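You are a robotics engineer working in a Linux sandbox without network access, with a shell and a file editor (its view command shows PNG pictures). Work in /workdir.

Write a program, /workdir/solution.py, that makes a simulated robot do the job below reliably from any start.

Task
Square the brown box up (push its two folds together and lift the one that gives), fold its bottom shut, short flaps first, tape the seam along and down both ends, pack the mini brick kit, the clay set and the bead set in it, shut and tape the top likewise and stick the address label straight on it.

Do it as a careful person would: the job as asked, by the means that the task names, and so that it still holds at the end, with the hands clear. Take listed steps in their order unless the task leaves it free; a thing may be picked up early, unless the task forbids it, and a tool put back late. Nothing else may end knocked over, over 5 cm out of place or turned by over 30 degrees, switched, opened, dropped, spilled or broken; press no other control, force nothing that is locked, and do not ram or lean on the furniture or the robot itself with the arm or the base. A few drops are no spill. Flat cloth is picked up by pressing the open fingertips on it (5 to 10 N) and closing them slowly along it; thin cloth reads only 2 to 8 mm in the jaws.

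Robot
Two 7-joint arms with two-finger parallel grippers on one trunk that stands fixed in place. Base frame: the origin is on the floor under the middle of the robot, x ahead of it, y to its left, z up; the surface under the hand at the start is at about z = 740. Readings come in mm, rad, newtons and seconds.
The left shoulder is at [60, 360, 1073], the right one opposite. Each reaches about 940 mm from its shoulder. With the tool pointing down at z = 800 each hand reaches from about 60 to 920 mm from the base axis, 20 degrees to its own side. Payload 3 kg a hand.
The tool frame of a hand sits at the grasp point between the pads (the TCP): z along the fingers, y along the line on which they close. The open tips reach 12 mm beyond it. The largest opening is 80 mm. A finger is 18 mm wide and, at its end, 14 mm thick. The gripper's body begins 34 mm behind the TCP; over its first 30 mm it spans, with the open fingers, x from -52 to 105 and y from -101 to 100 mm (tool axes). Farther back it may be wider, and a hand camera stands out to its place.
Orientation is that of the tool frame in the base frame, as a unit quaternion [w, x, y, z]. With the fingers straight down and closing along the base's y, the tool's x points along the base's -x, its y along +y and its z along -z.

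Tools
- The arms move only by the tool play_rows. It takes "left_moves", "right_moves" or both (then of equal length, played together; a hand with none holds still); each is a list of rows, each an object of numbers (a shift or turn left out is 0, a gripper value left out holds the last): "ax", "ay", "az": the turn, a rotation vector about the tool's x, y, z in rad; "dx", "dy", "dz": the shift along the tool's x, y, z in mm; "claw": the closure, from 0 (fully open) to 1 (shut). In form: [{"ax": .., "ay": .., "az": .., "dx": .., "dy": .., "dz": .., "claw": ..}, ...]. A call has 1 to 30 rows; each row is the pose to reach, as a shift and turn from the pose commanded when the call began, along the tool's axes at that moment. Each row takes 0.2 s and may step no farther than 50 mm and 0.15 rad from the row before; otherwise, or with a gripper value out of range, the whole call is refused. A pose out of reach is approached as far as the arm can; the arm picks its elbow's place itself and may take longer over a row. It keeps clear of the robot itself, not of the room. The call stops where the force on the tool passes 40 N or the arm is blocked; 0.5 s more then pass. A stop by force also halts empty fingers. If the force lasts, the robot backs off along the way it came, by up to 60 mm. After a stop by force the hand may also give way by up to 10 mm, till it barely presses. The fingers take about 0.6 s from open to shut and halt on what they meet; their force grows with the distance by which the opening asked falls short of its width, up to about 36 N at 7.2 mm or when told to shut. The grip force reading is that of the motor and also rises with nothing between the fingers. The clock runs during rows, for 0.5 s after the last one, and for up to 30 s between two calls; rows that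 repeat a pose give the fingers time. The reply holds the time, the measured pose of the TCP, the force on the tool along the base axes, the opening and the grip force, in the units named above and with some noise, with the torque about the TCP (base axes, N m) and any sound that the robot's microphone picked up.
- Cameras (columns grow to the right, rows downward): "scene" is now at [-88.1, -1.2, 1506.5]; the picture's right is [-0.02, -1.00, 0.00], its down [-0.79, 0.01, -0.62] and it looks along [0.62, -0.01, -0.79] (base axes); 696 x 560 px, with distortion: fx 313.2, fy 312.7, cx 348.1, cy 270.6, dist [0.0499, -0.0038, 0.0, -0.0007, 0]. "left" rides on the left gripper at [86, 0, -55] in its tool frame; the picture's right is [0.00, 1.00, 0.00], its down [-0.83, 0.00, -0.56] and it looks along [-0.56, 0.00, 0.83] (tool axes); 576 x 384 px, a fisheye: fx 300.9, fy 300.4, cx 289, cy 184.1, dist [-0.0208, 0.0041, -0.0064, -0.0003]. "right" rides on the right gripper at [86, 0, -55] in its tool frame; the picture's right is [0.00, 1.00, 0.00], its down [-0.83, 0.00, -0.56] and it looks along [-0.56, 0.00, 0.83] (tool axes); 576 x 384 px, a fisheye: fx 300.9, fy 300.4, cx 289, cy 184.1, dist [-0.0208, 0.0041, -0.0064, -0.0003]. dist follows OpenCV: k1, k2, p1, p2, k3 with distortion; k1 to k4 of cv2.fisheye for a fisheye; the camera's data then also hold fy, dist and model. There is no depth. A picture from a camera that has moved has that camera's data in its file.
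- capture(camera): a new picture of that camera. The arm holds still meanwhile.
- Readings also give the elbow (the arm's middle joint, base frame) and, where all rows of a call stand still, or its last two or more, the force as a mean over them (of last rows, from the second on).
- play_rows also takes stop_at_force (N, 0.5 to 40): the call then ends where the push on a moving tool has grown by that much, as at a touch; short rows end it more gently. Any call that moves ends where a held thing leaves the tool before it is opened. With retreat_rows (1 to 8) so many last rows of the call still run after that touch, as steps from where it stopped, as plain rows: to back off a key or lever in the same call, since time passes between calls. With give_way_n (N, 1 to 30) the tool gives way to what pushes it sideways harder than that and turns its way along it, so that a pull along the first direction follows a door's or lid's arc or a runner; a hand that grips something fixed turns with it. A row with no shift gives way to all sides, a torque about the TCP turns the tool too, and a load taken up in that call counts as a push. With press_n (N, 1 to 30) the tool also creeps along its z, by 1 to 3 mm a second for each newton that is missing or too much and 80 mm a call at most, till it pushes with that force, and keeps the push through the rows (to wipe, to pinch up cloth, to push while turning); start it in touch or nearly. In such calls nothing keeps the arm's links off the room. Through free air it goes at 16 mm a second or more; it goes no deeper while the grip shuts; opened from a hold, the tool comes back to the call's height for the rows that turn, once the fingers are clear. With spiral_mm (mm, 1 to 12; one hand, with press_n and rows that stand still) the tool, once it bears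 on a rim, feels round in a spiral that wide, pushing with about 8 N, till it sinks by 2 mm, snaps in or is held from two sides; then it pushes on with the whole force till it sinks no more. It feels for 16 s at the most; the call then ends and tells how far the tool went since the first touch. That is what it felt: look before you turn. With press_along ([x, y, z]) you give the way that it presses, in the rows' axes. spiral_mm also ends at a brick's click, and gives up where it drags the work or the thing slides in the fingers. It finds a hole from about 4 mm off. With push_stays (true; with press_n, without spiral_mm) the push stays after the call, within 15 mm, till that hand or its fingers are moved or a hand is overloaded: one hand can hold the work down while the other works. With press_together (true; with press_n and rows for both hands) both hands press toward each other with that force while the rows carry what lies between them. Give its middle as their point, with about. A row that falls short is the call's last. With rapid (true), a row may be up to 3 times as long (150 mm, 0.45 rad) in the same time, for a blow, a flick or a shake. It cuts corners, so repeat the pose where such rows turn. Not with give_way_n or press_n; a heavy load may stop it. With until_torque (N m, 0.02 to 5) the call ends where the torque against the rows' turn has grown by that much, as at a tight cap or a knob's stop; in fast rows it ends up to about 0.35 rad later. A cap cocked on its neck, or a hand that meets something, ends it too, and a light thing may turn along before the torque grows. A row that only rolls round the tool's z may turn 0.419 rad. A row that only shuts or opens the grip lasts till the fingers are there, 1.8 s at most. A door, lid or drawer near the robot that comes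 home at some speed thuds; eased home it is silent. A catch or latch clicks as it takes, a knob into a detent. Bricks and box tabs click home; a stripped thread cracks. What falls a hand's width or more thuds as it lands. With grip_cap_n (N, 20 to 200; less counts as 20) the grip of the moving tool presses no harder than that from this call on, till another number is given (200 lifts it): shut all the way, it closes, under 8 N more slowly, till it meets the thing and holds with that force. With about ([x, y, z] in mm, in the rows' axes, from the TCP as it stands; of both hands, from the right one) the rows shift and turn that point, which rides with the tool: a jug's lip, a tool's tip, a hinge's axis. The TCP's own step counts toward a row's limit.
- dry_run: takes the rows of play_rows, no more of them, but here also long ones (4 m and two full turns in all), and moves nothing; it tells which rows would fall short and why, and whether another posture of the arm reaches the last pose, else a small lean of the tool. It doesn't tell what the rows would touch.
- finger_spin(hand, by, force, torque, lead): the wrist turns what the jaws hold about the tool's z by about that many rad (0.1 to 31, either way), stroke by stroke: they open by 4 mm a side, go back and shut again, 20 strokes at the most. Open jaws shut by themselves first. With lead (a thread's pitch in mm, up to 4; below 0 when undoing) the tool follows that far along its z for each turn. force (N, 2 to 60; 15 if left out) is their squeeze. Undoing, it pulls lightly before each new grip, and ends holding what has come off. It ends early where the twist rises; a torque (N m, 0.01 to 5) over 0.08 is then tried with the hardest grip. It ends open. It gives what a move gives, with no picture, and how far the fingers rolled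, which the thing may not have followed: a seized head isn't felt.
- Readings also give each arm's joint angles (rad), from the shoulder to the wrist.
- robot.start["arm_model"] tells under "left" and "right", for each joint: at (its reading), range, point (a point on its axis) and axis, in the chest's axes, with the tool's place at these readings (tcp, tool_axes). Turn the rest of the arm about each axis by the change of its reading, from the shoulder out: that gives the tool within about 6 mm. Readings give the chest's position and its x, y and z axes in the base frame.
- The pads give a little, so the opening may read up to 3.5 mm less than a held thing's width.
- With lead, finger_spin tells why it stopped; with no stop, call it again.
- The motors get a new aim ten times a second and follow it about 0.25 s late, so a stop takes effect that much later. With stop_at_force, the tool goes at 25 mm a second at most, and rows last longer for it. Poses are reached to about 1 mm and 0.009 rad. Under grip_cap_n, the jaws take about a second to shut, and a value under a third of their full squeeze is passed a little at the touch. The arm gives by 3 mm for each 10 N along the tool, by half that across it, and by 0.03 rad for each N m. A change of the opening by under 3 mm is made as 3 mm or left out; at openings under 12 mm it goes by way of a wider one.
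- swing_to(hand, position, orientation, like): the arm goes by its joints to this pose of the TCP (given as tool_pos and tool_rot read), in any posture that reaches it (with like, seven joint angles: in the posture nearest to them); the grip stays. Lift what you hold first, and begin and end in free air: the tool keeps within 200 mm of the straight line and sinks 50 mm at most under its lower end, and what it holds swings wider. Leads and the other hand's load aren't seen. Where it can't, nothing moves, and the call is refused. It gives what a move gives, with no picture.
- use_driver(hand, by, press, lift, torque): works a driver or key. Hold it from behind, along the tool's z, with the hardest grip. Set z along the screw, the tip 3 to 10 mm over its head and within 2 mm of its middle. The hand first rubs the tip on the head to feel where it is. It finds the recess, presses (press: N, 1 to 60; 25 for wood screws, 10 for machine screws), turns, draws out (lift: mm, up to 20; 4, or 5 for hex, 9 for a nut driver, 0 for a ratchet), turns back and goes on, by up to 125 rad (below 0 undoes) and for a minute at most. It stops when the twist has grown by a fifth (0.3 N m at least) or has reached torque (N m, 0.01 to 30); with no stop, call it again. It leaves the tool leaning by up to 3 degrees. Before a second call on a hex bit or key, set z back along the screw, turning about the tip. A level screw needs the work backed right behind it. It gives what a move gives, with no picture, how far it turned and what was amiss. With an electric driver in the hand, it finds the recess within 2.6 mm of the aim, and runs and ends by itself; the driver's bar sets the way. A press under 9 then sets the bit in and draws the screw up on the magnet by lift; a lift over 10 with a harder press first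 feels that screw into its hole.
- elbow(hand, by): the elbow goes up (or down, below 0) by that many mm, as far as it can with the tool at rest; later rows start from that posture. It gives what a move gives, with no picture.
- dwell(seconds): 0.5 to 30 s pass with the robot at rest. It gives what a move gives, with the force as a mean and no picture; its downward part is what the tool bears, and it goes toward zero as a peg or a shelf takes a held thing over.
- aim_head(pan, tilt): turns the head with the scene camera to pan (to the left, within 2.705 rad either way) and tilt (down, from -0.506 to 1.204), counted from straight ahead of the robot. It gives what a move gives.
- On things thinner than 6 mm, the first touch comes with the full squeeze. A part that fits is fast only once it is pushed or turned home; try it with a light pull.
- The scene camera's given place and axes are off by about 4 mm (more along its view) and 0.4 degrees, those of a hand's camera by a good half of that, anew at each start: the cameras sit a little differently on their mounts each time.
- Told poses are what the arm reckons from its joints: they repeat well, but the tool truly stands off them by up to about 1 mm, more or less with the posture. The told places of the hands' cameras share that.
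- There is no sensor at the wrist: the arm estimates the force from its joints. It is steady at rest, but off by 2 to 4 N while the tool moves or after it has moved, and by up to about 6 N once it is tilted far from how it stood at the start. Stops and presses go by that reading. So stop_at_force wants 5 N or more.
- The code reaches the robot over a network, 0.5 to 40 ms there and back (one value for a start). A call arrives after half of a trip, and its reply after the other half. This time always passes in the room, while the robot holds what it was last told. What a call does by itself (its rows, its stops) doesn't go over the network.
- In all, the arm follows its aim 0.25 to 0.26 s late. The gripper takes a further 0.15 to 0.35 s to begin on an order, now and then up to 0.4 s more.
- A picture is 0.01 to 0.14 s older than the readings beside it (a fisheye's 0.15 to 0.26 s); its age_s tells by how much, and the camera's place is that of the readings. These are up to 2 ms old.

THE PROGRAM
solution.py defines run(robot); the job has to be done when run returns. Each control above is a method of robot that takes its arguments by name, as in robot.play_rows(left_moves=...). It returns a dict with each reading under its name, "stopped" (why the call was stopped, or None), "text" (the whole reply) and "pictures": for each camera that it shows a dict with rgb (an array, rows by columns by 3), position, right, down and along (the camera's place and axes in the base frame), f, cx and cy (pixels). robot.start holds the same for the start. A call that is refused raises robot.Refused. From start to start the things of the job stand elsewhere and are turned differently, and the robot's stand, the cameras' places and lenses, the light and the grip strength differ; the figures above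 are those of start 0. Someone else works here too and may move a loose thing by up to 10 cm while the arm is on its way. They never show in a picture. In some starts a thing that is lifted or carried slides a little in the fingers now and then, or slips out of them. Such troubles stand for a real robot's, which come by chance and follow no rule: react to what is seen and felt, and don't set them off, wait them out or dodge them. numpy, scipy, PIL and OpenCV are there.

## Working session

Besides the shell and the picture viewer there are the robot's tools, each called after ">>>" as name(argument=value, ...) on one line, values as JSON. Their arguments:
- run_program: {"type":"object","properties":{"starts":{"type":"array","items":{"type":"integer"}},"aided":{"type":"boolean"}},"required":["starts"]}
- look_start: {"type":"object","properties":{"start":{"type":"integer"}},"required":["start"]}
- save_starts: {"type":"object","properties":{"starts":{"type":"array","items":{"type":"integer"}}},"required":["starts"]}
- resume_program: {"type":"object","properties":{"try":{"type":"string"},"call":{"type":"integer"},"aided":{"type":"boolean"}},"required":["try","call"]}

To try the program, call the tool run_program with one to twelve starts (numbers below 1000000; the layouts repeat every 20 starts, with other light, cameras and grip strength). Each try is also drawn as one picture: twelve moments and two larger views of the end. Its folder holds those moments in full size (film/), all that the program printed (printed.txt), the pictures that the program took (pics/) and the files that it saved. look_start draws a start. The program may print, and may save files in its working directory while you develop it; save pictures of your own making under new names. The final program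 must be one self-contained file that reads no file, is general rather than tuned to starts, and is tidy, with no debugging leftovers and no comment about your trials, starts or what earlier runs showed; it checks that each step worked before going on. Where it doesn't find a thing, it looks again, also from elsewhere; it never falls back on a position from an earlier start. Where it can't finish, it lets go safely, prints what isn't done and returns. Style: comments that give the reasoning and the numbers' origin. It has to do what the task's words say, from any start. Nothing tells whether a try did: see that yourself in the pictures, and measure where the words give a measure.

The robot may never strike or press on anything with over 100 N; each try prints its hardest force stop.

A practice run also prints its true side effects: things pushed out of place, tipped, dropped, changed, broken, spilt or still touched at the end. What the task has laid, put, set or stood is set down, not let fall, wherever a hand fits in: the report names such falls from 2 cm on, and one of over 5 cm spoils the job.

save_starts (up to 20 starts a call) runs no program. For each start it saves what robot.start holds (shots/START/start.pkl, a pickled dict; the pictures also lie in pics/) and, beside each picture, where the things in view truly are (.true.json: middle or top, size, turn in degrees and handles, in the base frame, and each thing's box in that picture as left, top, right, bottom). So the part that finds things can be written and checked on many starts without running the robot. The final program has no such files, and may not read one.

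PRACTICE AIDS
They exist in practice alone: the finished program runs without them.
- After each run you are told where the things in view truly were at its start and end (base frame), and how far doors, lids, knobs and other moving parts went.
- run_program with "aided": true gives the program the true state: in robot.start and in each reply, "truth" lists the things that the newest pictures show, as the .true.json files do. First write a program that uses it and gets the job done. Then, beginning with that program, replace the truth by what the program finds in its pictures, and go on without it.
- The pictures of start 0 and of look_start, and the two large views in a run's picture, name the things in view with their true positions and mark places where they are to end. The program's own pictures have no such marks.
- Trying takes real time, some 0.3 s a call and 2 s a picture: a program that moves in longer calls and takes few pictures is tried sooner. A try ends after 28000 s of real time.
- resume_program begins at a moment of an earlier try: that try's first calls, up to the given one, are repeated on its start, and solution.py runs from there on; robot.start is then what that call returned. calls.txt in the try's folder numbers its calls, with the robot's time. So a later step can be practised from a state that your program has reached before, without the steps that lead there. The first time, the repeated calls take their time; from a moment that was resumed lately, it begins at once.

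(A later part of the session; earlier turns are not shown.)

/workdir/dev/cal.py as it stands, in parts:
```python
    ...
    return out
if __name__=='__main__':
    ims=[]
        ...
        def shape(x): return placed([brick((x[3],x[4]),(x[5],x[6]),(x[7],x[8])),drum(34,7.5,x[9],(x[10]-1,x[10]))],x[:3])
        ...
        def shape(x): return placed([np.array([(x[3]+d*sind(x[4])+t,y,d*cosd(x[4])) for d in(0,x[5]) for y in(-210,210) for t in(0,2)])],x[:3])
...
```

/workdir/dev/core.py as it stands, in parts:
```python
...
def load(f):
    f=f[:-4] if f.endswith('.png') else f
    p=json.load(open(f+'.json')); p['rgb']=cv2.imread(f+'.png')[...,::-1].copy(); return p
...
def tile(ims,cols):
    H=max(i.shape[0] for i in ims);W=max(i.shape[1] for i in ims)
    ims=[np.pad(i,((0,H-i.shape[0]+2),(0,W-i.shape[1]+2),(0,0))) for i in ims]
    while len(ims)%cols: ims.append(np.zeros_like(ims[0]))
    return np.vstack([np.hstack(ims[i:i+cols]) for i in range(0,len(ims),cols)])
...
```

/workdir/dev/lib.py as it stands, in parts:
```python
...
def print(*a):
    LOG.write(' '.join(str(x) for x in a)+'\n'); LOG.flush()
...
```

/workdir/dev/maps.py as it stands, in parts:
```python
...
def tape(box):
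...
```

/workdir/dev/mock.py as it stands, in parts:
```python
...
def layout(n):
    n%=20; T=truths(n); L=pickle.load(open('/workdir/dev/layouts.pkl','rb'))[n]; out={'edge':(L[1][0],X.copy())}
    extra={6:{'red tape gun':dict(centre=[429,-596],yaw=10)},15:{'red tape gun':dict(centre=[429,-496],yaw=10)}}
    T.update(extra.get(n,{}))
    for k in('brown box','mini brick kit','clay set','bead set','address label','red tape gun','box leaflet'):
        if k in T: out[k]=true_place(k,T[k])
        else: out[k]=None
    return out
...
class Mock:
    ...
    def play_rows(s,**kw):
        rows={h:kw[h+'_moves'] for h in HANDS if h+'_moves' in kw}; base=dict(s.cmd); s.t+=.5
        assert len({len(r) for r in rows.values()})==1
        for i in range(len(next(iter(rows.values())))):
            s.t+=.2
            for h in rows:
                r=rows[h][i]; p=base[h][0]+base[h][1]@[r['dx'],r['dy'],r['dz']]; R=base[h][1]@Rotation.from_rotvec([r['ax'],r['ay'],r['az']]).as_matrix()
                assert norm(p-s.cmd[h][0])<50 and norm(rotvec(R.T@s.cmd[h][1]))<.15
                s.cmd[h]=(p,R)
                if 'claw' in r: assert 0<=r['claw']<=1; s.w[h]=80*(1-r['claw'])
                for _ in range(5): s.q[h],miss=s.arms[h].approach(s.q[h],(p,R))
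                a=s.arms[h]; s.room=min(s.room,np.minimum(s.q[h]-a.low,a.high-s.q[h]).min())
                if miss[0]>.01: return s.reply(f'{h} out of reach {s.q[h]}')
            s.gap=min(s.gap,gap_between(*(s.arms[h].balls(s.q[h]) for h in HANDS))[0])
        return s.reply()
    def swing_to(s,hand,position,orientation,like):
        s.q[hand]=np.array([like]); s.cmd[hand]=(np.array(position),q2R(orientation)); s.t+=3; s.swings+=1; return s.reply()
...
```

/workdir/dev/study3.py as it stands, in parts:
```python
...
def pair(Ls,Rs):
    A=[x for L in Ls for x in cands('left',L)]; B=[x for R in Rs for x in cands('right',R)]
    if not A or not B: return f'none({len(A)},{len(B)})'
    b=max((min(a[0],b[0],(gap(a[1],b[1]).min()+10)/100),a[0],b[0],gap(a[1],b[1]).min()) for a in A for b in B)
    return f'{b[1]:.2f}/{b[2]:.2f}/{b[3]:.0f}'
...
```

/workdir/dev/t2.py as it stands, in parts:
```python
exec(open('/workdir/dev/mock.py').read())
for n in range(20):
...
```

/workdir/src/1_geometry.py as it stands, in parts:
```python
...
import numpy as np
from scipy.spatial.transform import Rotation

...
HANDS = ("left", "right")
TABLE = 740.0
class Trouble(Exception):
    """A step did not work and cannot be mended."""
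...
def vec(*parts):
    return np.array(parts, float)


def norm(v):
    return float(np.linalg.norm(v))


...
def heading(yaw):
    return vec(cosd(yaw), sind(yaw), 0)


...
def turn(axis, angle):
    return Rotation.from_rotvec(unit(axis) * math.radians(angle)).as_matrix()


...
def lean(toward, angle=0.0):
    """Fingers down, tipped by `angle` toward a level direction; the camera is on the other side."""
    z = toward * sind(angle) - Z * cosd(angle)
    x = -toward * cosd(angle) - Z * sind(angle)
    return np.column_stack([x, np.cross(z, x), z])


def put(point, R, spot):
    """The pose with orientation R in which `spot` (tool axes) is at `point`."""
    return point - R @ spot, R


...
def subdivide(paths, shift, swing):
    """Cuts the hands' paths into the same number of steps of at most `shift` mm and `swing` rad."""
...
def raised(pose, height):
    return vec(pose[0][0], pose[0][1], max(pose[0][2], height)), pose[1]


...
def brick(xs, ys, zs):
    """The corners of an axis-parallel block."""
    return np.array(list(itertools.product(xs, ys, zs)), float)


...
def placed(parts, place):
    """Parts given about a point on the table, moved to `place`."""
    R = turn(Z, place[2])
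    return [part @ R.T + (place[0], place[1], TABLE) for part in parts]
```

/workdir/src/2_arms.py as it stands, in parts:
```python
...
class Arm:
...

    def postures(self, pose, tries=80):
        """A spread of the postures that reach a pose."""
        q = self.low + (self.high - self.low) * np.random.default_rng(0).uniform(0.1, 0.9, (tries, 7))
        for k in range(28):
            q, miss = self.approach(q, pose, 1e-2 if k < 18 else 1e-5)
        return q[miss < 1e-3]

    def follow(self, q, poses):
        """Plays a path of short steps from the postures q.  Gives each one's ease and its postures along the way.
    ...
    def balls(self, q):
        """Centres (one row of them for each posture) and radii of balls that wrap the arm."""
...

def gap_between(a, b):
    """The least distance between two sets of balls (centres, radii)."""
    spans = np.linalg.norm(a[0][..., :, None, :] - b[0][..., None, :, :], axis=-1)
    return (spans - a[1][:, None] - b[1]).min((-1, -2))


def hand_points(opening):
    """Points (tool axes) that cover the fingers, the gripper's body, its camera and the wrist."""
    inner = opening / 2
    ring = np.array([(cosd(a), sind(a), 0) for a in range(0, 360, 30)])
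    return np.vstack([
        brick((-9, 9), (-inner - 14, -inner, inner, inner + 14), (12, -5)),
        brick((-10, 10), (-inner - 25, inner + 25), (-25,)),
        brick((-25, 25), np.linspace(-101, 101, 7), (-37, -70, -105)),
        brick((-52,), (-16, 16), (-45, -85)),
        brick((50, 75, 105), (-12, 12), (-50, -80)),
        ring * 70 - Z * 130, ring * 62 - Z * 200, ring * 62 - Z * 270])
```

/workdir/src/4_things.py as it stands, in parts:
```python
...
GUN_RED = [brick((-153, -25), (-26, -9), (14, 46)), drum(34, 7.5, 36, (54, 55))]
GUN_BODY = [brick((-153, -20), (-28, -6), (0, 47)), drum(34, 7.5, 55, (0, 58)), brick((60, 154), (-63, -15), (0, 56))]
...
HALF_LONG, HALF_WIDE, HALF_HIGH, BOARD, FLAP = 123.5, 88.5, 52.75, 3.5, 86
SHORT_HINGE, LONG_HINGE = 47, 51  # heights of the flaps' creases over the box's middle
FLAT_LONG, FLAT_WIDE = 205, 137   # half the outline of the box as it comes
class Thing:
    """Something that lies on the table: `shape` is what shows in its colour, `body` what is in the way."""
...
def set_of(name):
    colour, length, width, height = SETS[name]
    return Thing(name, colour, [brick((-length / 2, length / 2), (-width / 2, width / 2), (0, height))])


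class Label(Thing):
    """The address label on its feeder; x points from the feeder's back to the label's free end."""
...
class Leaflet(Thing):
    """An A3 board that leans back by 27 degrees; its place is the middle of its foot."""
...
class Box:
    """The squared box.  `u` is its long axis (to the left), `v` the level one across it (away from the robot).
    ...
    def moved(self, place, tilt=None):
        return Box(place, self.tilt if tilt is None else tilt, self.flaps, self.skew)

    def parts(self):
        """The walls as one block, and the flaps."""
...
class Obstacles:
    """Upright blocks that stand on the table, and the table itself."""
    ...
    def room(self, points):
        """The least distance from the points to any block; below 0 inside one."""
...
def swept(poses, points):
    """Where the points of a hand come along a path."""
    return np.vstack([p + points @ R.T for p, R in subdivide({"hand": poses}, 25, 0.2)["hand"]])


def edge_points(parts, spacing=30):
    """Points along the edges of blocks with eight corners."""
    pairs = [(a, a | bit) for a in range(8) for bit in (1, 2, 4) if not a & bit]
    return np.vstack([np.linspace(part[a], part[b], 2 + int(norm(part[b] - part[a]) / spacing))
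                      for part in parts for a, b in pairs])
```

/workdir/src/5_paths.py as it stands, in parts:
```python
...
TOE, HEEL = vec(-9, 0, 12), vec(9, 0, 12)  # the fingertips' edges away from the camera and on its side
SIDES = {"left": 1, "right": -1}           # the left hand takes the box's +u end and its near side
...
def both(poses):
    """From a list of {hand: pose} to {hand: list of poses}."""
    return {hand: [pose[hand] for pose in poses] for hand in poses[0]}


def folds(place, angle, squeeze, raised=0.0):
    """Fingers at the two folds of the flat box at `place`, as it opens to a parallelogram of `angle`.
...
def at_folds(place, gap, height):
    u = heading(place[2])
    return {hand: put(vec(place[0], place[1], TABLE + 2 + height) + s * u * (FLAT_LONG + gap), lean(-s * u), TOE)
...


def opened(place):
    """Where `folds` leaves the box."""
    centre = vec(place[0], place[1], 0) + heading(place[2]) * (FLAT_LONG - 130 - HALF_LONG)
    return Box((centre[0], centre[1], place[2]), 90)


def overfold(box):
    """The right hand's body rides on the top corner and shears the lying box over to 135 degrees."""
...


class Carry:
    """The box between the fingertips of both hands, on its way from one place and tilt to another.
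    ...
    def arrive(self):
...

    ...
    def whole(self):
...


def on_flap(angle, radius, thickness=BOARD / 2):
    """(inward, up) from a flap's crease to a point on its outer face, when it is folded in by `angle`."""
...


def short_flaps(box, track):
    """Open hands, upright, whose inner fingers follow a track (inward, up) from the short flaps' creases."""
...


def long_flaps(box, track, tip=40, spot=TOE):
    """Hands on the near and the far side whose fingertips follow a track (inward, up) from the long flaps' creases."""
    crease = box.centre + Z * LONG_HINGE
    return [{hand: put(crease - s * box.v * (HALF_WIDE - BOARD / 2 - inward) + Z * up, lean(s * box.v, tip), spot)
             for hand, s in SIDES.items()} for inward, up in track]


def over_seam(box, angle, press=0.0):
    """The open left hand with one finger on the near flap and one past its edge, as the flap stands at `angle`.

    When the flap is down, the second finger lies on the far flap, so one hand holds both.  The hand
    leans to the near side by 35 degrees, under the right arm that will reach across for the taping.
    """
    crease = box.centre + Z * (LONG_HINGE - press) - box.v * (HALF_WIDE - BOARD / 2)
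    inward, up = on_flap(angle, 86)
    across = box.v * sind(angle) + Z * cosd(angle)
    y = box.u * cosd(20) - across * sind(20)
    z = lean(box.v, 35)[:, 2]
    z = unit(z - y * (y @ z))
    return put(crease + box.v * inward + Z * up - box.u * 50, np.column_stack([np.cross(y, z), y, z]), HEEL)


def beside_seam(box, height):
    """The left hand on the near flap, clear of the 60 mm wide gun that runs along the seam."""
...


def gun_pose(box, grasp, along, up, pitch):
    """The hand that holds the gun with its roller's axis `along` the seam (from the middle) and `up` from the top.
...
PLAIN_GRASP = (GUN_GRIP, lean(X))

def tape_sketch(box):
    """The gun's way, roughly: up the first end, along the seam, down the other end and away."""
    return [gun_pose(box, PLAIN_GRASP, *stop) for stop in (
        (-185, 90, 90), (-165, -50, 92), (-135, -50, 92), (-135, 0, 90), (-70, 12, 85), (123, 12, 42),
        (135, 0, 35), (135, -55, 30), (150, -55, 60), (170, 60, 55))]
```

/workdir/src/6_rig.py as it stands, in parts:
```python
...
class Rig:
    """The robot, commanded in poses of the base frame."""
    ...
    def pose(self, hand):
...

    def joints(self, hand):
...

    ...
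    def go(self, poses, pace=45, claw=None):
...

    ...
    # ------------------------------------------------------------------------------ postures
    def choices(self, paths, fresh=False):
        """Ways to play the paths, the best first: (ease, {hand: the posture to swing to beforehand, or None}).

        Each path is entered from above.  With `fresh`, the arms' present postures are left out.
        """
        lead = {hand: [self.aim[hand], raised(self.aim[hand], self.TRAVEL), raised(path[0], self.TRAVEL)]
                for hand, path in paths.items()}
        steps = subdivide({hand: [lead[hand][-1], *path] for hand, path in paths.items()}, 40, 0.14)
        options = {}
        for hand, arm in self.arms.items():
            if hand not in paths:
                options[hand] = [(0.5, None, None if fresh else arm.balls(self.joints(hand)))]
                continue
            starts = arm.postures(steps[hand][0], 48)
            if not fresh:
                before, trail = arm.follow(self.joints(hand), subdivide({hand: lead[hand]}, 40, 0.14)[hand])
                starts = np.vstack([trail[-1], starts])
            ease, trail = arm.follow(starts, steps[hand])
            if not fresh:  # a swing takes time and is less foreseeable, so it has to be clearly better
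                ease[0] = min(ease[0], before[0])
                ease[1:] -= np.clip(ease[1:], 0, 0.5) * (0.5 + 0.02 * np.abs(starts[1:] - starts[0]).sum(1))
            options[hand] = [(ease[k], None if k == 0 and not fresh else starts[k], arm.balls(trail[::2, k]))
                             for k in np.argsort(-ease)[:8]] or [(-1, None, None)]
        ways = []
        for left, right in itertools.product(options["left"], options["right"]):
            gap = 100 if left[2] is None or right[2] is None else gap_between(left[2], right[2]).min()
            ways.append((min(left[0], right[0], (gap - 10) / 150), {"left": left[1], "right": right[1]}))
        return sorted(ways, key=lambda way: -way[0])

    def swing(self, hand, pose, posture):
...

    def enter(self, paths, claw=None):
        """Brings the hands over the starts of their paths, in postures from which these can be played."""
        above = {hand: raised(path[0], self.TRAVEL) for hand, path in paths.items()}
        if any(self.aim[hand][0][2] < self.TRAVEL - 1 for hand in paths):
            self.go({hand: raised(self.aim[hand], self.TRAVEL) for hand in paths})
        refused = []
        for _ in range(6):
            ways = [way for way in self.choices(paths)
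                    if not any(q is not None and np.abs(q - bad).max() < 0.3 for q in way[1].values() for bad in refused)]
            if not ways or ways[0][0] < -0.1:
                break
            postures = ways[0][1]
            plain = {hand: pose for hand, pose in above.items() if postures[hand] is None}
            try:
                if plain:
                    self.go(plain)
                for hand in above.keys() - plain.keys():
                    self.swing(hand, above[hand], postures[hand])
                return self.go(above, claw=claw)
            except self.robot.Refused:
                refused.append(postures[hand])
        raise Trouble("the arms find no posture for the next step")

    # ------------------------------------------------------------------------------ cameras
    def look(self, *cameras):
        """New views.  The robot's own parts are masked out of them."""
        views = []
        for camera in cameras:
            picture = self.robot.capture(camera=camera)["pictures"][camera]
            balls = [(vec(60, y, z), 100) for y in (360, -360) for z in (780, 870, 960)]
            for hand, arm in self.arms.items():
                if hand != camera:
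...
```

```bash
cd /workdir; python3 - <<'E'
s=open('src/5_paths.py').read()
s=s.replace('''def opened(place):''','''def on_flat(place, height):
    """Both hands' fingertips over the flat box's walls, to slide it by."""
    u = heading(place[2])
    return {hand: put(vec(place[0], place[1], TABLE + 10 + height) + s * u * 110, lean(-s * u), 12 * Z)
            for hand, s in SIDES.items()}


def opening_up(place):
    """The hands' whole way from over the flat box till it is square."""
    return both([at_folds(place, 8, 110), at_folds(place, 8, 0)] + [folds(place, angle, 0) for angle in range(0, 91, 15)])


def opened(place):''')
a=s.index('def long_flaps'); b=s.index('def over_seam')
s=s[:a]+'''def long_flaps(box, track, tip=40, spot=TOE, along=60):
    """Hands on the near and the far side whose fingertips follow a track (inward, up) from the long flaps' creases.

    They work `along` toward the +u end, which leaves the other end free for the hand that takes over.
    """
    crease = box.centre + Z * LONG_HINGE + box.u * along
    return [{hand: put(crease - s * box.v * (HALF_WIDE - BOARD / 2 - inward) + Z * up, lean(s * box.v, tip), spot)
             for hand, s in SIDES.items()} for inward, up in track]


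# Fingertips go round with a flap instead of sliding on it: rubber on card grips too well to slide under load.
SHORT_TRACK = [(-20, 125), (-9, 55), (8, 54), (22, 46), (33, 30), (37, 12), (37, 0), (35, -12)]
DEEP_TRACK = [(33, -24), (30, -30), (26, -33), (22, -35)]  # on to 170 degrees: a crease gives back 42 % of its fold
LONG_TRACK = [(-45, 115), (-9, 58), (10, 56), (28, 45), (42, 25), (46, 9)]
SCOOP_TRACK = [(-115, 110), (-112, -12)] + [on_flap(angle, radius, 4) for angle, radius in (
    (-98, 70), (-75, 70), (-50, 68), (-25, 64), (0, 58))] + LONG_TRACK[2:]
SPLAY_TRACK = [(12, 125), (10, 48)] + [on_flap(-angle, 46, -2) for angle in (10, 30, 50, 70, 90, 110, 130, 145)]
UNSPLAY_TRACK = [(-34, -22), (-38, -5), (-36, 60)]


def over_short_flaps(box, height):
    """The open left hand with a finger on the end of each short flap, leaning away from the far side."""
    return put(box.centre + Z * (SHORT_HINGE + height) - box.v * 42, lean(box.v, 20), TOE)


'''+s[b:]
s=s.replace("box.v * inward + Z * up - box.u * 50,","box.v * inward + Z * up - box.u * 58,")
s=s.replace('''def tape_sketch(box):''','''def grasp_at(place, grasp):
    """A pose given in a thing's axes, when that thing lies at `place`."""
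    R = turn(Z, place[2])
    return vec(place[0], place[1], TABLE) + R @ grasp[0], R @ grasp[1]


def set_grasps(thing):
    """A set is held across its middle by its top 11 mm, with the camera toward one end or the other."""
    return [(Z * (thing.shape[0][:, 2].max() + 1), lean(end * X)) for end in (1, -1)]


def into_box(box, name, end, height):
    """The hand that holds a set `height` over the place where it lets go.

    The gripper's body is wider than the box, so the two big sets are lowered till it meets the rim.
    They go side by side, with the hand rolled by 7 degrees so that the body's inner end dips into the
    box.  The small one goes across on top, between the ends of the short flaps, with the body inside.
    """
    if name == "bead set":
        return vec(*box.place[:2], TABLE + 82 + height), lean(end * box.v)
    side = -1 if name == "brick kit" else 1
    return box.top + box.v * side * 28 + Z * (height - 42), turn(box.u, -7 * side) @ lean(end * box.u)


def tape_sketch(box):''')
open('src/5_paths.py','w').write(s)
E
cat > src/7_plan.py <<'E'
# ---------------------------------------------------------------------------------- the plan
def sweep(paths, opening=60):
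    """The points that the hands pass through on {hand: [pose, ...]}, as far as they are low enough to meet anything."""
    points = np.vstack([swept(path, hand_points(opening)) for path in paths.values()])
    return points[points[:, 2] < TABLE + 285]


def only(hand, poses):
    return {hand: [pose[hand] for pose in poses]}


class Planner:
    """Chooses where on the table each stage is done, by the room there and by what the arms can do."""

    ROOM = 8      # the least distance planned from anything: twice the cameras' error
    EASY = 0.12   # rad from the joints' limits that is good enough

    def __init__(self, rig, edge, fixed, loose):
        self.rig, self.edge, self.fixed, self.loose = rig, edge, fixed, loose

    def inside(self, point):
        """How far a point lies in from the table's near edge."""
        return (vec(point[0], point[1], TABLE) - self.edge[0]) @ self.edge[1]

    def ease(self, *stages):
        """The ease of the hardest of these paths; the rest are not played once one is hopeless."""
        worst = 0.5
        for paths in stages:
            worst = min(worst, self.rig.choices(paths, fresh=True)[0][0])
            if worst < 0:
                break
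        return worst

    def pick(self, options, points, stages, tries=14):
        """The first option that has room and is easy, else the easiest.  Those with sets in the way come later."""
        fixed, loose = Obstacles(self.fixed), Obstacles(self.loose)
        roomy = []
        for rank, option in enumerate(options):
            swept_points = points(option)
            if swept_points[:, 2].min() > TABLE - 1 and fixed.room(swept_points) > self.ROOM:
                roomy.append((rank + 12 * (loose.room(swept_points) < self.ROOM), rank, option))
                if len(roomy) >= 2 * tries:
                    break
        best = (0.0, None)
        for *_, option in sorted(roomy)[:tries]:
            best = max(best, (self.ease(*stages(option)), option), key=lambda pair: pair[0])
            if best[0] >= self.EASY:
                break
        return best[1]

    @staticmethod
    def flat_points(place):
        box = opened(place)
        sheet = placed([brick((-FLAT_LONG, FLAT_LONG), (-FLAT_WIDE, FLAT_WIDE), (5, 9))], place)
        return np.vstack([sweep(opening_up(place), 48), sweep({"right": overfold(box)}, 48), edge_points(sheet),
                          sweep(both(Carry(box, box.moved(box.place, 180), -20).arrive()), 30)])

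    def flat_place(self, place):
        """Where the box can be squared: where it lies, or the shortest slide away."""
        shifts = sorted(itertools.product(range(-60, 61, 15), range(-75, 76, 15), (0, -8, 8, -16, 16)),
                        key=lambda s: math.hypot(s[0], s[1], 3 * s[2]))
        fixed, sheet = Obstacles(self.fixed), brick((-FLAT_LONG - 28, FLAT_LONG + 28), (-FLAT_WIDE, FLAT_WIDE), (5, 9))
        places = [place + shift for shift in shifts if self.inside(place + shift) > 95]
        places = [p for p in places if p is places[0] or fixed.room(edge_points(placed([sheet], p), 60)) > 0]
        return self.pick(places, self.flat_points, lambda p: [opening_up(p), {"right": overfold(opened(p))}])

    @staticmethod
    def work_stages(box):
        """The hands' paths for shutting and taping a box where it stands."""
        taping = tape_sketch(box)
        stages = [{"right": taping, "left": [over_seam(box, 90)] * 5 + [beside_seam(box, 0)] * (len(taping) - 5)},
                  both(short_flaps(box, SHORT_TRACK))]
        if box.tilt == 180:
            return stages + [both(long_flaps(box, LONG_TRACK))]
        scoop = long_flaps(box, SCOOP_TRACK, 25)
        return stages + [only("left", scoop), only("right", scoop), both(long_flaps(box, SPLAY_TRACK, 0, HEEL, 0))]

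    def work_points(self, box):
        splayed = Box(box.place, box.tilt, [0] * 6 + [-90 * (box.tilt == 0)] * 2)
        return np.vstack([sweep(paths) for paths in self.work_stages(box)] + [edge_points(splayed.parts()[:1] + splayed.parts()[5:])])

    @staticmethod
    def carry_points(carry):
        goal = edge_points(carry.goal.parts())
        return np.vstack([sweep(carry.whole(), 30), goal[goal[:, 2] > TABLE]])

    def places(self, best, xs, ys, yaws):
        """Places on a grid, the nearest to `best` first; the box's seam has to be well over the table."""
        grid = [vec(*place) for place in itertools.product(xs, ys, yaws) if self.inside(place) > 88]
        return sorted(grid, key=lambda place: norm((place - best) * (1, 0.5, 3)))

    def work_places(self):
        """The right arm gets its wrist round the gun only near the robot, with the box turned toward it."""
        return self.places((430, -190, 68), range(400, 521, 15), range(-310, -69, 30), (60, 68, 76))

    def to_bottom_work(self, box):
        """The carry that stands the lying box on its top flaps, where its bottom can be shut and taped."""
        def points(carry):
            return np.vstack([self.carry_points(carry), self.work_points(carry.goal), sweep(both(back(carry).arrive()), 30)])

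        def back(carry):
            return Carry(carry.goal, carry.goal.moved(carry.goal.place, 90), 65)

        return self.pick((Carry(box, box.moved(place, 180), -25) for place in self.work_places()), points,
                         lambda carry: [both(back(carry).arrive()), carry.whole(), *self.work_stages(carry.goal)])

    def to_side(self, box):
        """The carry that lays it down again, squarely before the robot, where the next grip is easy."""
        def onward(carry):
            return Carry(carry.goal, carry.goal.moved(carry.goal.place, 0), 65)

        places = self.places((490, -170, 90), range(440, 581, 20), range(-290, -49, 30), (80, 90, 100))
        return self.pick((Carry(box, box.moved(place, 90), 65) for place in places if self.inside(place) > 115),
                         lambda carry: np.vstack([self.carry_points(carry), self.carry_points(onward(carry))]),
                         lambda carry: [carry.whole(), onward(carry).whole()])

    def top_work_place(self, box):
        return self.pick(self.work_places(), lambda place: self.work_points(box.moved(place, 0)),
                         lambda place: self.work_stages(box.moved(place, 0)))

    def carry_to(self, box, goals, rolls):
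        return self.pick((Carry(box, goal, roll) for goal in goals for roll in rolls), self.carry_points,
                         lambda carry: [carry.whole()])


E
cat > dev/t3.py <<'E'
exec(open('/workdir/dev/mock.py').read())
LL=pickle.load(open('/workdir/dev/layouts.pkl','rb'))
def world(n):
    L=layout(n); th={'mini brick kit':set_of('brick kit'),'clay set':set_of('clay set'),'bead set':set_of('bead set'),'address label':Label(),'red tape gun':Thing('gun','red',GUN_RED,GUN_BODY),'box leaflet':Leaflet()}
    for k,t in th.items(): t.place=L[k]
    if th['red tape gun'].place is None: th['red tape gun'].place=LL[n][0]['gun']
    if th['box leaflet'].place is None: th['box leaflet'].place=vec(L['edge'][0]+510,L['brown box'][1],0)
    return L,th
if __name__=='__main__':
  for n in eval(sys.argv[1]):
    L,th=world(n); rig=Rig(Mock(n)); T=list(th.values()); P=Planner(rig,(vec(L['edge'][0],0,TABLE),X),T[3:],T[:3]); t0=time.time()
    def tag(pts): return ''.join(t.name[1] for t in T[:3] if Obstacles([t]).room(pts)<8)
    pl=P.flat_place(L['brown box']); o=f"{n:2d} e{L['edge'][0]:.0f} slide {pl-L['brown box']} {tag(P.flat_points(pl))} {time.time()-t0:.0f}s"
    c=P.to_bottom_work(opened(pl))
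    if c is None: print(o,'no W'); continue
    o+=f" W{c.goal.place} {[round(P.ease(s),2) for s in [c.whole()]+P.work_stages(c.goal)]} {tag(np.vstack([P.carry_points(c),P.work_points(c.goal)]))} {time.time()-t0:.0f}s"
    c=P.to_side(c.goal)
    if c is None: print(o,'no M'); continue
    o+=f" M{c.goal.place} {P.ease(c.whole()):.2f} {tag(P.carry_points(c))} {time.time()-t0:.0f}s"
    w=P.top_work_place(c.goal)
    if w is None: print(o,'no W2'); continue
    b=c.goal.moved(w,0); o+=f" W2{w} {[round(P.ease(s),2) for s in P.work_stages(b)]} {tag(P.work_points(b))} direct {P.ease(Carry(c.goal,b,65).whole()):.2f} {time.time()-t0:.0f}s"
    print(o.replace('np.float64',''),flush=True)
E
export OMP_NUM_THREADS=1; timeout 550 python3 dev/t3.py "[7,2,4,9]"
```

```text
Traceback (most recent call last):
  File "/workdir/dev/t3.py", line 11, in <module>
    L,th=world(n); rig=Rig(Mock(n)); T=list(th.values()); P=Planner(rig,(vec(L['edge'][0],0,TABLE),X),T[3:],T[:3]); t0=time.time()
                                                                         ~~~^^^^^^^^^^^^^^^^^^^^^^
  File "/workdir/src/1_geometry.py", line 24, in vec
    return np.array(parts, float)
           ~~~~~~~~^^^^^^^^^^^^^^
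ValueError: setting an array element with a sequence. The requested array has an inhomogeneous shape after 1 dimensions. The detected shape was (3,) + inhomogeneous part.
```

```bash
cd /workdir; sed -i "s/out={'edge':(L\[1\]\[0\],X.copy())}/out={'edge':(L[1][0][0],X.copy())}/" dev/mock.py; export OMP_NUM_THREADS=1; (timeout 550 python3 dev/t3.py "[7,2]" & timeout 550 python3 dev/t3.py "[4,9]"; wait)
```

```text
 4 e374 slide [0. 0. 0.]  1s no W
 9 e274 slide [-15.   0.   8.]  1s no W
 7 e270 slide [-30.  15.   0.]  3s no W
 2 e322 slide [-30.  45.   8.] le 2s no W
```

```bash
cd /workdir; cat > dev/t4.py <<'E'
exec(open('/workdir/dev/t3.py').read().split("if __name__")[0])
n=7; L,th=world(n); rig=Rig(Mock(n)); T=list(th.values()); P=Planner(rig,(vec(L['edge'][0],0,TABLE),X),T[3:],T[:3])
b=opened(L['brown box']); W=b.moved((430,-190,68),180); c=Carry(b,W,-25); U=b.moved(W.place,0)
def rep(name,paths):
    pts=sweep(paths); t0=time.time(); e=P.ease(paths)
    print(name,'low',round(pts[:,2].min()-TABLE) if len(pts) else None,[round(Obstacles([t]).room(pts)) for t in T],'ease %.2f'%e,[round(P.ease({h:p}),2) for h,p in paths.items()],'%.1fs'%(time.time()-t0))
rep('Q1',c.whole()); rep('back',both(Carry(W,W.moved(W.place,90),65).arrive()))
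for i,s in enumerate(P.work_stages(W)): rep(f'W{i}',s)
for i,s in enumerate(P.work_stages(U)): rep(f'U{i}',s)
rep('open',opening_up(L['brown box']))
E
python3 dev/t4.py
```

```text
Q1 low 65 [178, 137, 44, 52, 32, 91] ease 0.38 [np.float64(0.49), np.float64(0.38)] 0.2s
back low 65 [227, 139, 43, 53, 75, 90] ease 0.50 [0.5, 0.5] 0.1s
W0 low 156 [237, 245, 220, 202, 116, 123] ease -0.50 [0.5, np.float64(0.44)] 0.1s
W1 low 171 [233, 195, 181, 123, 226, 310] ease 0.21 [0.5, np.float64(0.21)] 0.1s
W2 low 170 [215, 212, 172, 188, 298, 186] ease 0.47 [0.5, 0.5] 0.1s
U0 low 73 [186, 196, 137, 129, 53, 86] ease -0.59 [0.5, np.float64(0.4)] 0.1s
U1 low 88 [171, 134, 131, 65, 176, 273] ease 0.14 [0.5, np.float64(0.14)] 0.1s
U2 low 82 [104, 162, 212, 138, 352, 359] ease 0.43 [np.float64(0.43)] 0.1s
U3 low 82 [287, 236, 90, 147, 239, 52] ease 0.50 [0.5] 0.1s
U4 low 67 [176, 200, 112, 179, 196, 180] ease -0.52 [0.5, 0.5] 0.1s
open low 2 [109, 45, 56, 31, 6, 207] ease 0.48 [0.5, np.float64(0.48)] 0.1s
```

```bash
cd /workdir; cat >> dev/t4.py <<'E'
def detail(paths):
    st=subdivide(paths,40,.14); O={}
    for h,a in rig.arms.items():
        q=a.postures(st[h][0],60); e,Q=a.follow(q,st[h]); O[h]=[(e[k],Q[:,k],a.balls(Q[:,k])) for k in range(len(q)) if e[k]>.1]
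    R=[]
    for l,r in itertools.product(O['left'],O['right']):
        d=np.linalg.norm(l[2][0][:,:,None]-r[2][0][:,None],axis=-1)-l[2][1][:,None]-r[2][1]; R.append((d.min(),np.unravel_index(d.argmin(),d.shape),l[0],r[0],l[1][0],r[1][0],len(d)))
    R.sort(key=lambda x:-x[0]); print(len(O['left']),len(O['right']))
    for x in R[:1]+R[len(R)//2:][:1]: print(round(x[0]),[int(i) for i in x[1]],x[6],'%.2f %.2f'%x[2:4],x[4],x[5])
detail(P.work_stages(W)[0]); detail(P.work_stages(U)[4]); detail(both(long_flaps(U,SPLAY_TRACK,15,HEEL,0)))
print(rig.arms['left'].low,rig.arms['left'].high)
E
python3 dev/t4.py | tail -10
```

```text
19 19
50 [0, 17, 4] 31 0.38 0.22 [ 1.7  0.6 -0.6  1.8 -0.3  0.6  1.4] [-0.4  1.1  1.3  1.3  0.5  1.9  1.5]
3 [4, 17, 4] 31 0.50 0.49 [-1.  -1.1  1.9  1.8  0.8  0.7  0.7] [ 0.7  0.7 -0.6  1.2  1.6  2.6  1.1]
30 22
-14 [0, 6, 9] 11 0.50 0.50 [-0.1  0.7  1.3  1.9 -0.8  1.1  1.1] [-1.3  1.2  1.8  2.4 -1.1  1.4 -1.6]
-67 [0, 6, 12] 11 0.50 0.45 [ 1.7  0.4 -0.8  1.9  0.3  1.   0.4] [ 1.7 -0.6 -1.3  2.5 -0.7  1.  -1.9]
28 26
64 [0, 5, 7] 11 0.40 0.44 [-0.2  0.9  1.5  2.  -1.2  1.2  1.4] [-1.2  1.2  1.7  2.3 -0.9  1.5 -1.7]
11 [0, 5, 12] 11 0.50 0.42 [ 1.9  0.3 -0.9  2.1  0.1  0.6  0.6] [-1.2  1.2  1.7  2.2 -0.9  1.5 -1.7]
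[-2.9 -1.7 -2.9  0.1 -2.9 -0.6 -3.6] [2.9 1.7 2.9 3.  2.9 3.1 2.1]
```

```bash
cd /workdir; python3 - <<'E'
s=open('src/6_rig.py').read()
a=s.index('    def choices'); b=s.index('    def swing')
s=s[:a]+'''    def choices(self, paths, entering=(), staying=()):
        """Ways to play paths side by side, the best first: (ease, {hand: posture to swing to beforehand, or None}).

        A hand that is `entering` comes to its path from above, as it stands or after a swing.  One that
        is `staying` goes on from where it is.  Any other is taken to be free to choose its posture later.
        """
        steps = subdivide({hand: [self.aim[hand] if hand in staying else raised(path[0], self.TRAVEL), *path]
                           for hand, path in paths.items()}, 40, 0.14)
        count = max(map(len, steps.values()))
        eases, postures, balls = {}, {}, {}
        for hand, arm in self.arms.items():
            now = self.joints(hand)
            ease, starts, trail = vec(0.5), [None], np.tile(now, (count, 1, 1))
            if hand in staying:
                ease, trail = arm.follow(now, steps[hand])
            elif hand in entering:
                lead = [self.aim[hand], raised(self.aim[hand], self.TRAVEL), steps[hand][0]]
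                before, way = arm.follow(now, subdivide({hand: lead}, 40, 0.14)[hand])
                starts = np.vstack([way[-1], arm.postures(steps[hand][0])])
                ease, trail = arm.follow(starts, steps[hand])
                ease[0] = min(ease[0], before[0])
                # A swing takes time and is less foreseeable, so it has to be clearly better.
                ease[1:] -= np.clip(ease[1:], 0, 0.5) * (0.4 + 0.03 * np.abs(starts[1:] - now).sum(1))
                starts = [None, *starts[1:]]
            elif hand in paths:
                starts = arm.postures(steps[hand][0])
                if not len(starts):
                    return []
                ease, trail = arm.follow(starts, steps[hand])
            centres, radii = arm.balls(trail[::2].reshape(-1, 7))
            centres = centres.reshape(-1, len(ease), len(radii), 3)
            if entering and hand in paths.keys() - {*entering, *staying}:  # till then, it stands where it is
                centres = np.concatenate([centres, np.broadcast_to(arm.balls(now)[0], centres.shape)], 2)
                radii = np.tile(radii, 2)
            eases[hand], postures[hand], balls[hand] = ease, starts, (centres, radii)
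        # The robot stops by itself where these balls come within 30 mm of each other.
        apart = (gaps(balls["left"], balls["right"]) - 30) / 100 if entering or len(paths) == 2 else 0.5
        score = np.minimum(np.minimum.outer(eases["left"], eases["right"]), apart)
        score += 1e-3 * np.add.outer(eases["left"], eases["right"])
        order = np.dstack(np.unravel_index(np.argsort(-score, axis=None), score.shape))[0]
        return [(score[i, j], {"left": postures["left"][i], "right": postures["right"][j]}) for i, j in order]

'''+s[b:]
a=s.index('    def enter'); b=s.index('    # ------------------------------------------------------------------------------ cameras')
s=s[:a]+'''    def enter(self, paths, claw=None, hands=HANDS, staying=()):
        """Brings the hands over the starts of their paths, in postures from which these can be played."""
        above = {hand: raised(paths[hand][0], self.TRAVEL) for hand in hands if hand in paths}
        if any(self.aim[hand][0][2] < self.TRAVEL - 1 for hand in above):
            self.go({hand: raised(self.aim[hand], self.TRAVEL) for hand in above})
        refused = []
        for _ in range(8):
            ease, swings = next(((ease, swings) for ease, postures in self.choices(paths, above, staying)
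                                 for swings in [{hand: postures[hand] for hand in above if postures[hand] is not None}]
                                 if all(np.abs(q - bad).max() > 0.3 for q in swings.values() for bad in refused)), (-1, {}))
            if ease < -0.15:
                break
            try:
                if len(swings) < len(above):
                    self.go({hand: pose for hand, pose in above.items() if hand not in swings}, claw=claw)
                for hand, posture in swings.items():
                    self.swing(hand, above[hand], posture)
                if swings and claw is not None:
                    self.go(above, claw=claw)
                return
            except self.robot.Refused:
                refused.append(posture)
        raise Trouble("the arms find no posture for the next step")

'''+s[b:]
open('src/6_rig.py','w').write(s)
s=open('src/2_arms.py').read()
a=s.index('def gap_between'); b=s.index('def hand_points')
s=s[:a]+'''def gaps(left, right):
    """The least distance between the arms for each pair of postures; centres are by (step, posture, ball)."""
    least = np.inf
    for a, b in zip(left[0], right[0]):
        spans = cdist(a.reshape(-1, 3), b.reshape(-1, 3)).reshape(*a.shape[:2], *b.shape[:2])
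        least = np.minimum(least, (spans - left[1][:, None, None] - right[1]).min((1, 3)))
    return least


'''+s[b:]
s=s.replace("def postures(self, pose, tries=80)","def postures(self, pose, tries=90)")
open('src/2_arms.py','w').write(s)
s=open('src/1_geometry.py').read()
s=s.replace("from scipy.spatial.transform","from scipy.spatial.distance import cdist\nfrom scipy.spatial.transform")
open('src/1_geometry.py','w').write(s)
s=open('src/5_paths.py').read()
a=s.index('def tape_sketch')
s=s[:a]+'''def taping(box, gun):
    """Both hands from the hand-over till the tape is cut, roughly.

    The left one takes the flaps over; the right one fetches the gun from its place and runs it up the
    first end, along the seam and down the other end, while the left one makes way.
    """
    take = grasp_at(gun, PLAIN_GRASP)
    run = [gun_pose(box, PLAIN_GRASP, *stop) for stop in (
        (-185, 110, 90), (-165, -50, 92), (-135, -50, 92), (-135, 0, 90), (-70, 12, 80), (-70, 12, 80), (123, 12, 42),
        (135, 0, 35), (135, -55, 30), (150, -55, 60), (170, 80, 55))]
    right = [raised(take, 1100), raised(take, 1100), take, raised(take, run[0][0][2])] + run
    return {"left": [over_seam(box, 35)] + [over_seam(box, 90)] * 8 + [beside_seam(box, 0)] * 6, "right": right}


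'''
s=s.replace('''def long_flaps(box, track, tip=40, spot=TOE, along=60):''','''def long_flaps(box, track, tip=40):''')
s=s.replace('''They work `along` toward the +u end''','''They work 60 mm toward the +u end''').replace("box.u * along\n    return [{hand: put(crease - s * box.v * (HALF_WIDE - BOARD / 2 - inward) + Z * up, lean(s * box.v, tip), spot)","box.u * 60\n    return [{hand: put(crease - s * box.v * (HALF_WIDE - BOARD / 2 - inward) + Z * up, lean(s * box.v, tip), TOE)")
a=s.index('SPLAY_TRACK ='); b=s.index('def over_short_flaps')
s=s[:a]+'''

def splay(box):
    """Both hands bend the long flaps outward from inside, and then rise off them.

    They begin leaning, which keeps the wrists apart, and end upright, which keeps the cameras off the flaps.
    """
    track = [(14, 125, 16), (10, 48, 16)] + [(*on_flap(-angle, 46, -2), max(0, 16 - angle / 3))
                                            for angle in (10, 30, 50, 70, 90, 110, 130, 145)]
    crease = box.centre + Z * LONG_HINGE
    return [{hand: put(crease - s * box.v * (HALF_WIDE - BOARD / 2 - inward) + Z * up, lean(s * box.v, tip), HEEL)
             for hand, s in SIDES.items()} for inward, up, tip in track + [(-34, -24, 0), (-40, -5, 0), (-40, 60, 0)]]


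'''+s[b:]
open('src/5_paths.py','w').write(s)
s=open('src/7_plan.py').read()
s=s.replace("worst = min(worst, self.rig.choices(paths, fresh=True)[0][0])","worst = min(worst, max((ease for ease, _ in self.rig.choices(paths)), default=-1))")
a=s.index('    @staticmethod\n    def work_stages'); b=s.index('    @staticmethod\n    def carry_points')
s=s[:a]+'''    def work_stages(self, box):
        """The hands' paths for shutting and taping a box where it stands."""
        stages = [taping(box, self.gun.place), both(short_flaps(box, SHORT_TRACK))]
        if box.tilt == 180:
            return stages + [both(long_flaps(box, LONG_TRACK))]
        scoop = long_flaps(box, SCOOP_TRACK, 25)
        return stages + [only("left", scoop), only("right", scoop), both(splay(box))]

    def work_points(self, box):
        tape, *others = self.work_stages(box)
        splayed = Box(box.place, box.tilt, [0] * 6 + [-90 * (box.tilt == 0)] * 2).parts()
        return np.vstack([sweep({hand: path[4:] for hand, path in tape.items()}), *map(sweep, others),
                          edge_points(splayed[:1] + splayed[5:])])

'''+s[b:]
s=s.replace('''def __init__(self, rig, edge, fixed, loose):
        self.rig, self.edge, self.fixed, self.loose = rig, edge, fixed, loose''','''def __init__(self, rig, edge, gun, fixed, loose):
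        self.rig, self.edge, self.gun, self.fixed, self.loose = rig, edge, gun, fixed, loose''')
open('src/7_plan.py','w').write(s)
E
sed -i 's/X),T\[3:\],T\[:3\])/X),T[4],T[3:],T[:3])/' dev/t3.py dev/t4.py
sed -i 's/gap_between(\*(s.arms\[h\].balls(s.q\[h\]) for h in HANDS))\[0\]/gaps(*((c[None],r) for c,r in(s.arms[h].balls(s.q[h]) for h in HANDS)))[0,0]/' dev/mock.py
sed -i 's/; detail(P.work_stages(U)\[4\]).*$//' dev/t4.py;  python3 dev/t4.py | sed 's/np.float64//g'
```

```text
Q1 low 65 [178, 137, 44, 52, 32, 91] ease 0.39 [(0.49), (0.39)] 0.4s
back low 65 [227, 139, 43, 53, 75, 90] ease 0.50 [0.5, 0.5] 0.1s
W0 low 17 [237, 245, 220, 202, 8, 123] ease 0.13 [(0.44), (0.49)] 0.6s
W1 low 171 [233, 195, 181, 123, 226, 310] ease 0.21 [0.5, (0.21)] 0.2s
W2 low 170 [215, 212, 172, 188, 298, 186] ease 0.49 [0.5, 0.5] 0.1s
U0 low 17 [186, 196, 137, 129, 8, 86] ease 0.40 [(0.4), (0.49)] 0.6s
U1 low 88 [171, 134, 131, 65, 176, 273] ease 0.14 [0.5, (0.14)] 0.2s
U2 low 82 [104, 162, 212, 138, 352, 359] ease 0.43 [(0.43)] 0.1s
U3 low 82 [287, 236, 90, 147, 239, 52] ease 0.50 [0.5] 0.1s
U4 low 67 [176, 200, 112, 179, 196, 180] ease -0.21 [0.5, 0.5] 0.2s
open low 2 [109, 45, 56, 31, 6, 207] ease 0.48 [0.5, (0.48)] 0.3s
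7 5
42 [45, 17, 4] 75 0.42 0.15 [ 2.3  0.6 -1.2  2.1  0.5  0.3  0.8] [-2.2  1.1  2.   2.2 -1.   1.6 -0. ]
36 [45, 17, 4] 75 0.12 0.46 [ 2.4  0.9 -1.3  2.1  1.   0.4  0.4] [-0.9 -0.3  0.3  2.3  0.1  1.1 -0.9]
[-2.9 -1.7 -2.9  0.1 -2.9 -0.6 -3.6] [2.9 1.7 2.9 3.  2.9 3.1 2.1]
```

```bash
cd /workdir; cat >> dev/t4.py <<'E'
detail(both(splay(U)))
E
python3 dev/t4.py | tail -3
```

```text
29 27
66 [0, 10, 10] 15 0.50 0.48 [-0.2  0.9  1.5  2.  -1.2  1.2  1.4] [-1.2  1.2  1.7  2.2 -0.9  1.5 -1.7]
4 [10, 17, 9] 15 0.50 0.50 [ 0.8  0.2  0.3  2.1 -0.4  0.6  1. ] [ 1.1 -0.1 -0.8  2.3  0.1  1.1 -2.6]
```

```bash
cd /workdir; cat >> dev/t4.py <<'E'
p=both(splay(U)); detail({h:[raised(x[0],1130)]+x for h,x in p.items()}); print(rig.choices(p)[:2]); print([np.round(x[0]) for x in p['left']])
E
python3 dev/t4.py | tail -5
```

```text
27 27
9 [0, 5, 7] 19 0.50 0.16 [-0.3  0.8  1.7  1.9 -1.   1.4  1.3] [-1.1  1.4  2.   2.  -0.9  1.9 -1.6]
-40 [0, 5, 12] 19 0.50 0.40 [ 1.7  0.  -0.7  1.9 -0.2  1.   0.8] [ 1.6 -0.5 -1.1  2.1 -0.2  1.5 -2.2]
[(np.float64(-0.20940578654527683), {'left': array([-0.3,  0.8,  1.7,  1.9, -1. ,  1.4,  1.3]), 'right': array([-1.1,  1.4,  2. ,  2. , -0.9,  1.9, -1.6])}), (np.float64(-0.23803419036612491), {'left': array([-0.3,  0.4,  1.6,  1.9, -0.7,  1.1,  1.1]), 'right': array([ 1.7, -0.7, -1.2,  2.1, -0.4,  1.5, -2. ])})]
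[array([ 368., -165.,  983.]), array([ 364., -163.,  906.]), array([ 350., -158.,  903.]), array([ 337., -152.,  897.]), array([ 326., -148.,  887.]), array([ 318., -145.,  873.]), array([ 315., -144.,  858.]), array([ 317., -144.,  842.]), array([ 324., -147.,  828.]), array([ 332., -150.,  819.]), array([ 326., -148.,  832.]), array([ 321., -146.,  851.]), array([ 321., -146.,  916.])]
```

```bash
cd /workdir; sed -i 's/track = \[(14, 125, 16), (10, 48, 16)\] + \[(\*on_flap(-angle, 46, -2), max(0, 16 - angle \/ 3))/track = [(-60, 170, 16), (14, 115, 16), (10, 48, 16)]\n    track += [(*on_flap(-angle, 46, -2), max(0, 16 - angle \/ 3))/' src/5_paths.py; python3 - <<'E'
s=open('/workdir/src/5_paths.py').read()
s=s.replace("max(0, 16 - angle / 3))\n                                            for angle","max(0, 16 - angle / 3)) for angle")
open('/workdir/src/5_paths.py','w').write(s)
E
export OMP_NUM_THREADS=1; (timeout 560 python3 dev/t3.py "range(0,20,2)" > /tmp/a & timeout 560 python3 dev/t3.py "range(1,20,2)" >/tmp/b; wait); sort -n /tmp/a /tmp/b | sed 's/\. / /g; s/  */ /g'
```

```text
 0 e266 slide [-30 0 0.] l 3s no W
 1 e274 slide [-30 0 0.] 3s no W
 2 e322 slide [-30 45 8.] le 2s no W
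 3 e286 slide [-30 0 8.] r 1s no W
 4 e374 slide [0 0 0.] 1s no W
 5 e322 slide [ 0 45 8.] 2s no W
 6 e226 slide [-30 0 0.] r 2s no W
 7 e270 slide [-30 15 0.] 2s no W
 8 e318 slide [-30 15 0.] r 1s no W
 9 e274 slide [-15 0 8.] 1s no W
10 e310 slide [ 0 15 8.] 2s no W
11 e266 slide [0 0 0.] 1s no W
12 e266 slide [-15 0 0.] 1s no W
13 e270 slide [-30 0 0.] 2s no W
14 e322 slide [0 0 0.] 1s no W
15 e218 slide [-30 0 0.] 2s no W
16 e266 slide [0 0 0.] 1s no W
17 e318 slide [ 0 -15 0.] 1s no W
19 e322 slide [0 0 0.] 1s no WTraceback (most recent call last):
  File "/workdir/dev/t3.py", line 13, in <module>
    pl=P.flat_place(L['brown box']); o=f"{n:2d} e{L['edge'][0]:.0f} slide {pl-L['brown box']} {tag(P.flat_points(pl))} {time.time()-t0:.0f}s"
                                                                           ~~^~~~~~~~~~~~~~~
TypeError: unsupported operand type(s) for -: 'NoneType' and 'float'
```

```bash
cd /workdir; sed -i 's/> TABLE - 1 and fixed.room/> TABLE - 3 and fixed.room/; s/ROOM = 8      # the least distance planned from anything: twice the cameras. error/ROOM = 5      # the least distance planned from anything; the cameras err by 2 to 3 mm/' src/7_plan.py; sed -i 's/room(pts)<8/room(pts)<5/' dev/t3.py
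python3 - <<'E'
exec(open('/workdir/dev/t3.py').read().split("if __name__")[0])
L,th=world(18); print(L['brown box'],{k:t.place for k,t in th.items()})
E
export OMP_NUM_THREADS=1; (timeout 560 python3 dev/t3.py "range(0,18,2)" > /tmp/a & timeout 560 python3 dev/t3.py "range(1,20,2)" >/tmp/b; wait); sort -n /tmp/a /tmp/b | sed 's/\. / /g; s/  */ /g'
```

```text
[ 399.9 -315.8   94. ] {'mini brick kit': array([315., 156., -86.]), 'clay set': array([414., 227., 109.]), 'bead set': array([642., -91., 178.]), 'address label': array([437.,  11., 166.]), 'red tape gun': array([ 462.7, -606.3,   25.7]), 'box leaflet': array([ 749.5, -145.4,   -6. ])}
 0 e266 slide [0 0 0.] 1s W[ 430 -190 68.] [(0.39), (0.13), (0.21), (0.5)] 4s M[ 480 -200 90.] 0.32 e 6s W2[ 430 -190 68.] [(0.4), (0.14), (0.44), 0.5, (0.18)] direct -11.49 9s
 1 e274 slide [0 0 0.] 1s W[ 430 -190 68.] [(0.33), (0.15), (0.21), (0.5)] 4s M[ 480 -140 90.] 0.28 6s W2[ 430 -190 68.] [(0.4), (0.14), (0.43), 0.5, (0.18)] direct -11.34 8s
 2 e322 slide [-30 30 0.] l 1s W[ 415 -190 60.] [(0.29), (0.05), (0.12), (0.45)] 14s M[ 480 -140 90.] 0.28 16s W2[ 430 -160 68.] [(0.22), (0.15), (0.35), 0.5, (0.16)] direct -13.96 21s
 3 e286 slide [0 0 8.] 1s W[ 415 -190 60.] [(0.39), (0.05), (0.12), (0.45)] 12s M[ 480 -170 100.] 0.30 16s W2[ 430 -160 68.] [(0.22), (0.15), (0.35), 0.5, (0.16)] direct -13.98 19s
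 4 e374 slide [0 0 0.] 1s no W
 5 e322 slide [-30 30 0.] 1s W[ 430 -190 68.] [(0.49), (0.18), (0.21), (0.5)] 4s M[ 460 -170 90.] 0.24 7s W2[ 430 -190 68.] [(0.4), (0.14), (0.43), 0.5, (0.18)] direct -11.50 9s
 6 e226 slide [0 0 0.] r 1s W[ 430 -190 68.] [(0.27), (0.15), (0.21), (0.49)] 4s M[ 480 -230 90.] 0.35 e 7s W2[ 430 -190 68.] [(0.37), (0.14), (0.43), 0.5, (0.18)] direct -11.46 10s
 7 e270 slide [0 0 0.] 1s W[ 430 -190 68.] [(0.39), (0.13), (0.21), (0.49)] 4s M[ 480 -200 90.] 0.32 6s W2[ 430 -190 68.] [(0.4), (0.14), (0.43), 0.5, (0.18)] direct -11.43 9s
 8 e318 slide [ 0 15 0.] r 1s W[ 415 -190 68.] [(0.4), (0.25), (0.17), (0.48)] 4s M[ 480 -230 90.] 0.35 6s W2[ 430 -190 68.] [(0.37), (0.14), (0.43), 0.5, (0.18)] direct -11.51 9s
 9 e274 slide [0 0 8.] 1s W[ 430 -160 68.] [(0.01), (0.15), (0.22), (0.42)] 13s M[ 480 -170 90.] 0.30 15s W2[ 430 -160 68.] [(0.33), (0.15), (0.35), 0.5, (0.16)] direct -13.67 20s
10 e310 slide [0 0 0.] 1s W[ 430 -190 68.] [(0.41), (0.17), (0.21), (0.5)] 4s M[ 480 -170 90.] 0.30 5s W2[ 430 -190 68.] [(0.4), (0.14), (0.43), 0.5, (0.18)] direct -11.39 8s
11 e266 slide [0 0 0.] 1s W[ 430 -190 68.] [(0.13), (0.16), (0.21), (0.49)] 3s M[ 480 -170 90.] 0.30 5s W2[ 430 -190 68.] [(0.4), (0.14), (0.43), 0.5, (0.18)] direct -11.35 7s
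12 e266 slide [0 0 0.] 1s W[ 430 -190 68.] [(0.23), (0.16), (0.21), (0.49)] 3s M[ 480 -170 100.] 0.39 6s W2[ 430 -190 68.] [(0.4), (0.14), (0.43), 0.5, (0.18)] direct -11.25 9s
13 e270 slide [0 0 0.] 1s W[ 430 -160 68.] [(0.28), (0.18), (0.22), (0.42)] 6s M[ 480 -170 90.] 0.30 8s W2[ 430 -190 68.] [(0.3), (0.14), (0.43), 0.5, (0.18)] direct -11.41 10s
14 e322 slide [0 0 0.] 1s W[ 415 -160 68.] [(0.41), (0.14), (0.18), (0.4)] 11s M[ 480 -140 90.] 0.28 13s W2[ 430 -160 68.] [(0.33), (0.15), (0.35), 0.5, (0.16)] direct -13.93 18s
15 e218 slide [0 0 0.] 1s W[ 415 -190 68.] [(0.14), (0.2), (0.17), (0.48)] 5s M[ 480 -140 90.] 0.28 e 7s W2[ 430 -190 68.] [(0.2), (0.14), (0.43), 0.5, (0.18)] direct -11.29 10s
16 e266 slide [0 0 0.] 1s W[ 430 -190 68.] [(0.09), (0.15), (0.21), (0.49)] 16s M[ 480 -170 90.] 0.29 e 18s W2[ 430 -190 68.] [(0.4), (0.14), (0.43), 0.5, (0.18)] direct -11.46 20s
17 e318 slide [ 0 -15 0.] 1s W[ 430 -190 68.] [(0.15), (0.21), (0.21), (0.49)] 3s M[ 480 -170 90.] 0.29 5s W2[ 430 -190 68.] [(0.4), (0.14), (0.43), 0.5, (0.18)] direct -11.41 8s
19 e322 slide [0 0 0.] 1s W[ 430 -190 68.] [(0.09), (0.2), (0.21), (0.5)] 15s M[ 480 -170 90.] 0.30 17s W2[ 430 -190 68.] [(0.4), (0.14), (0.43), 0.5, (0.18)] direct -11.34 19s
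```

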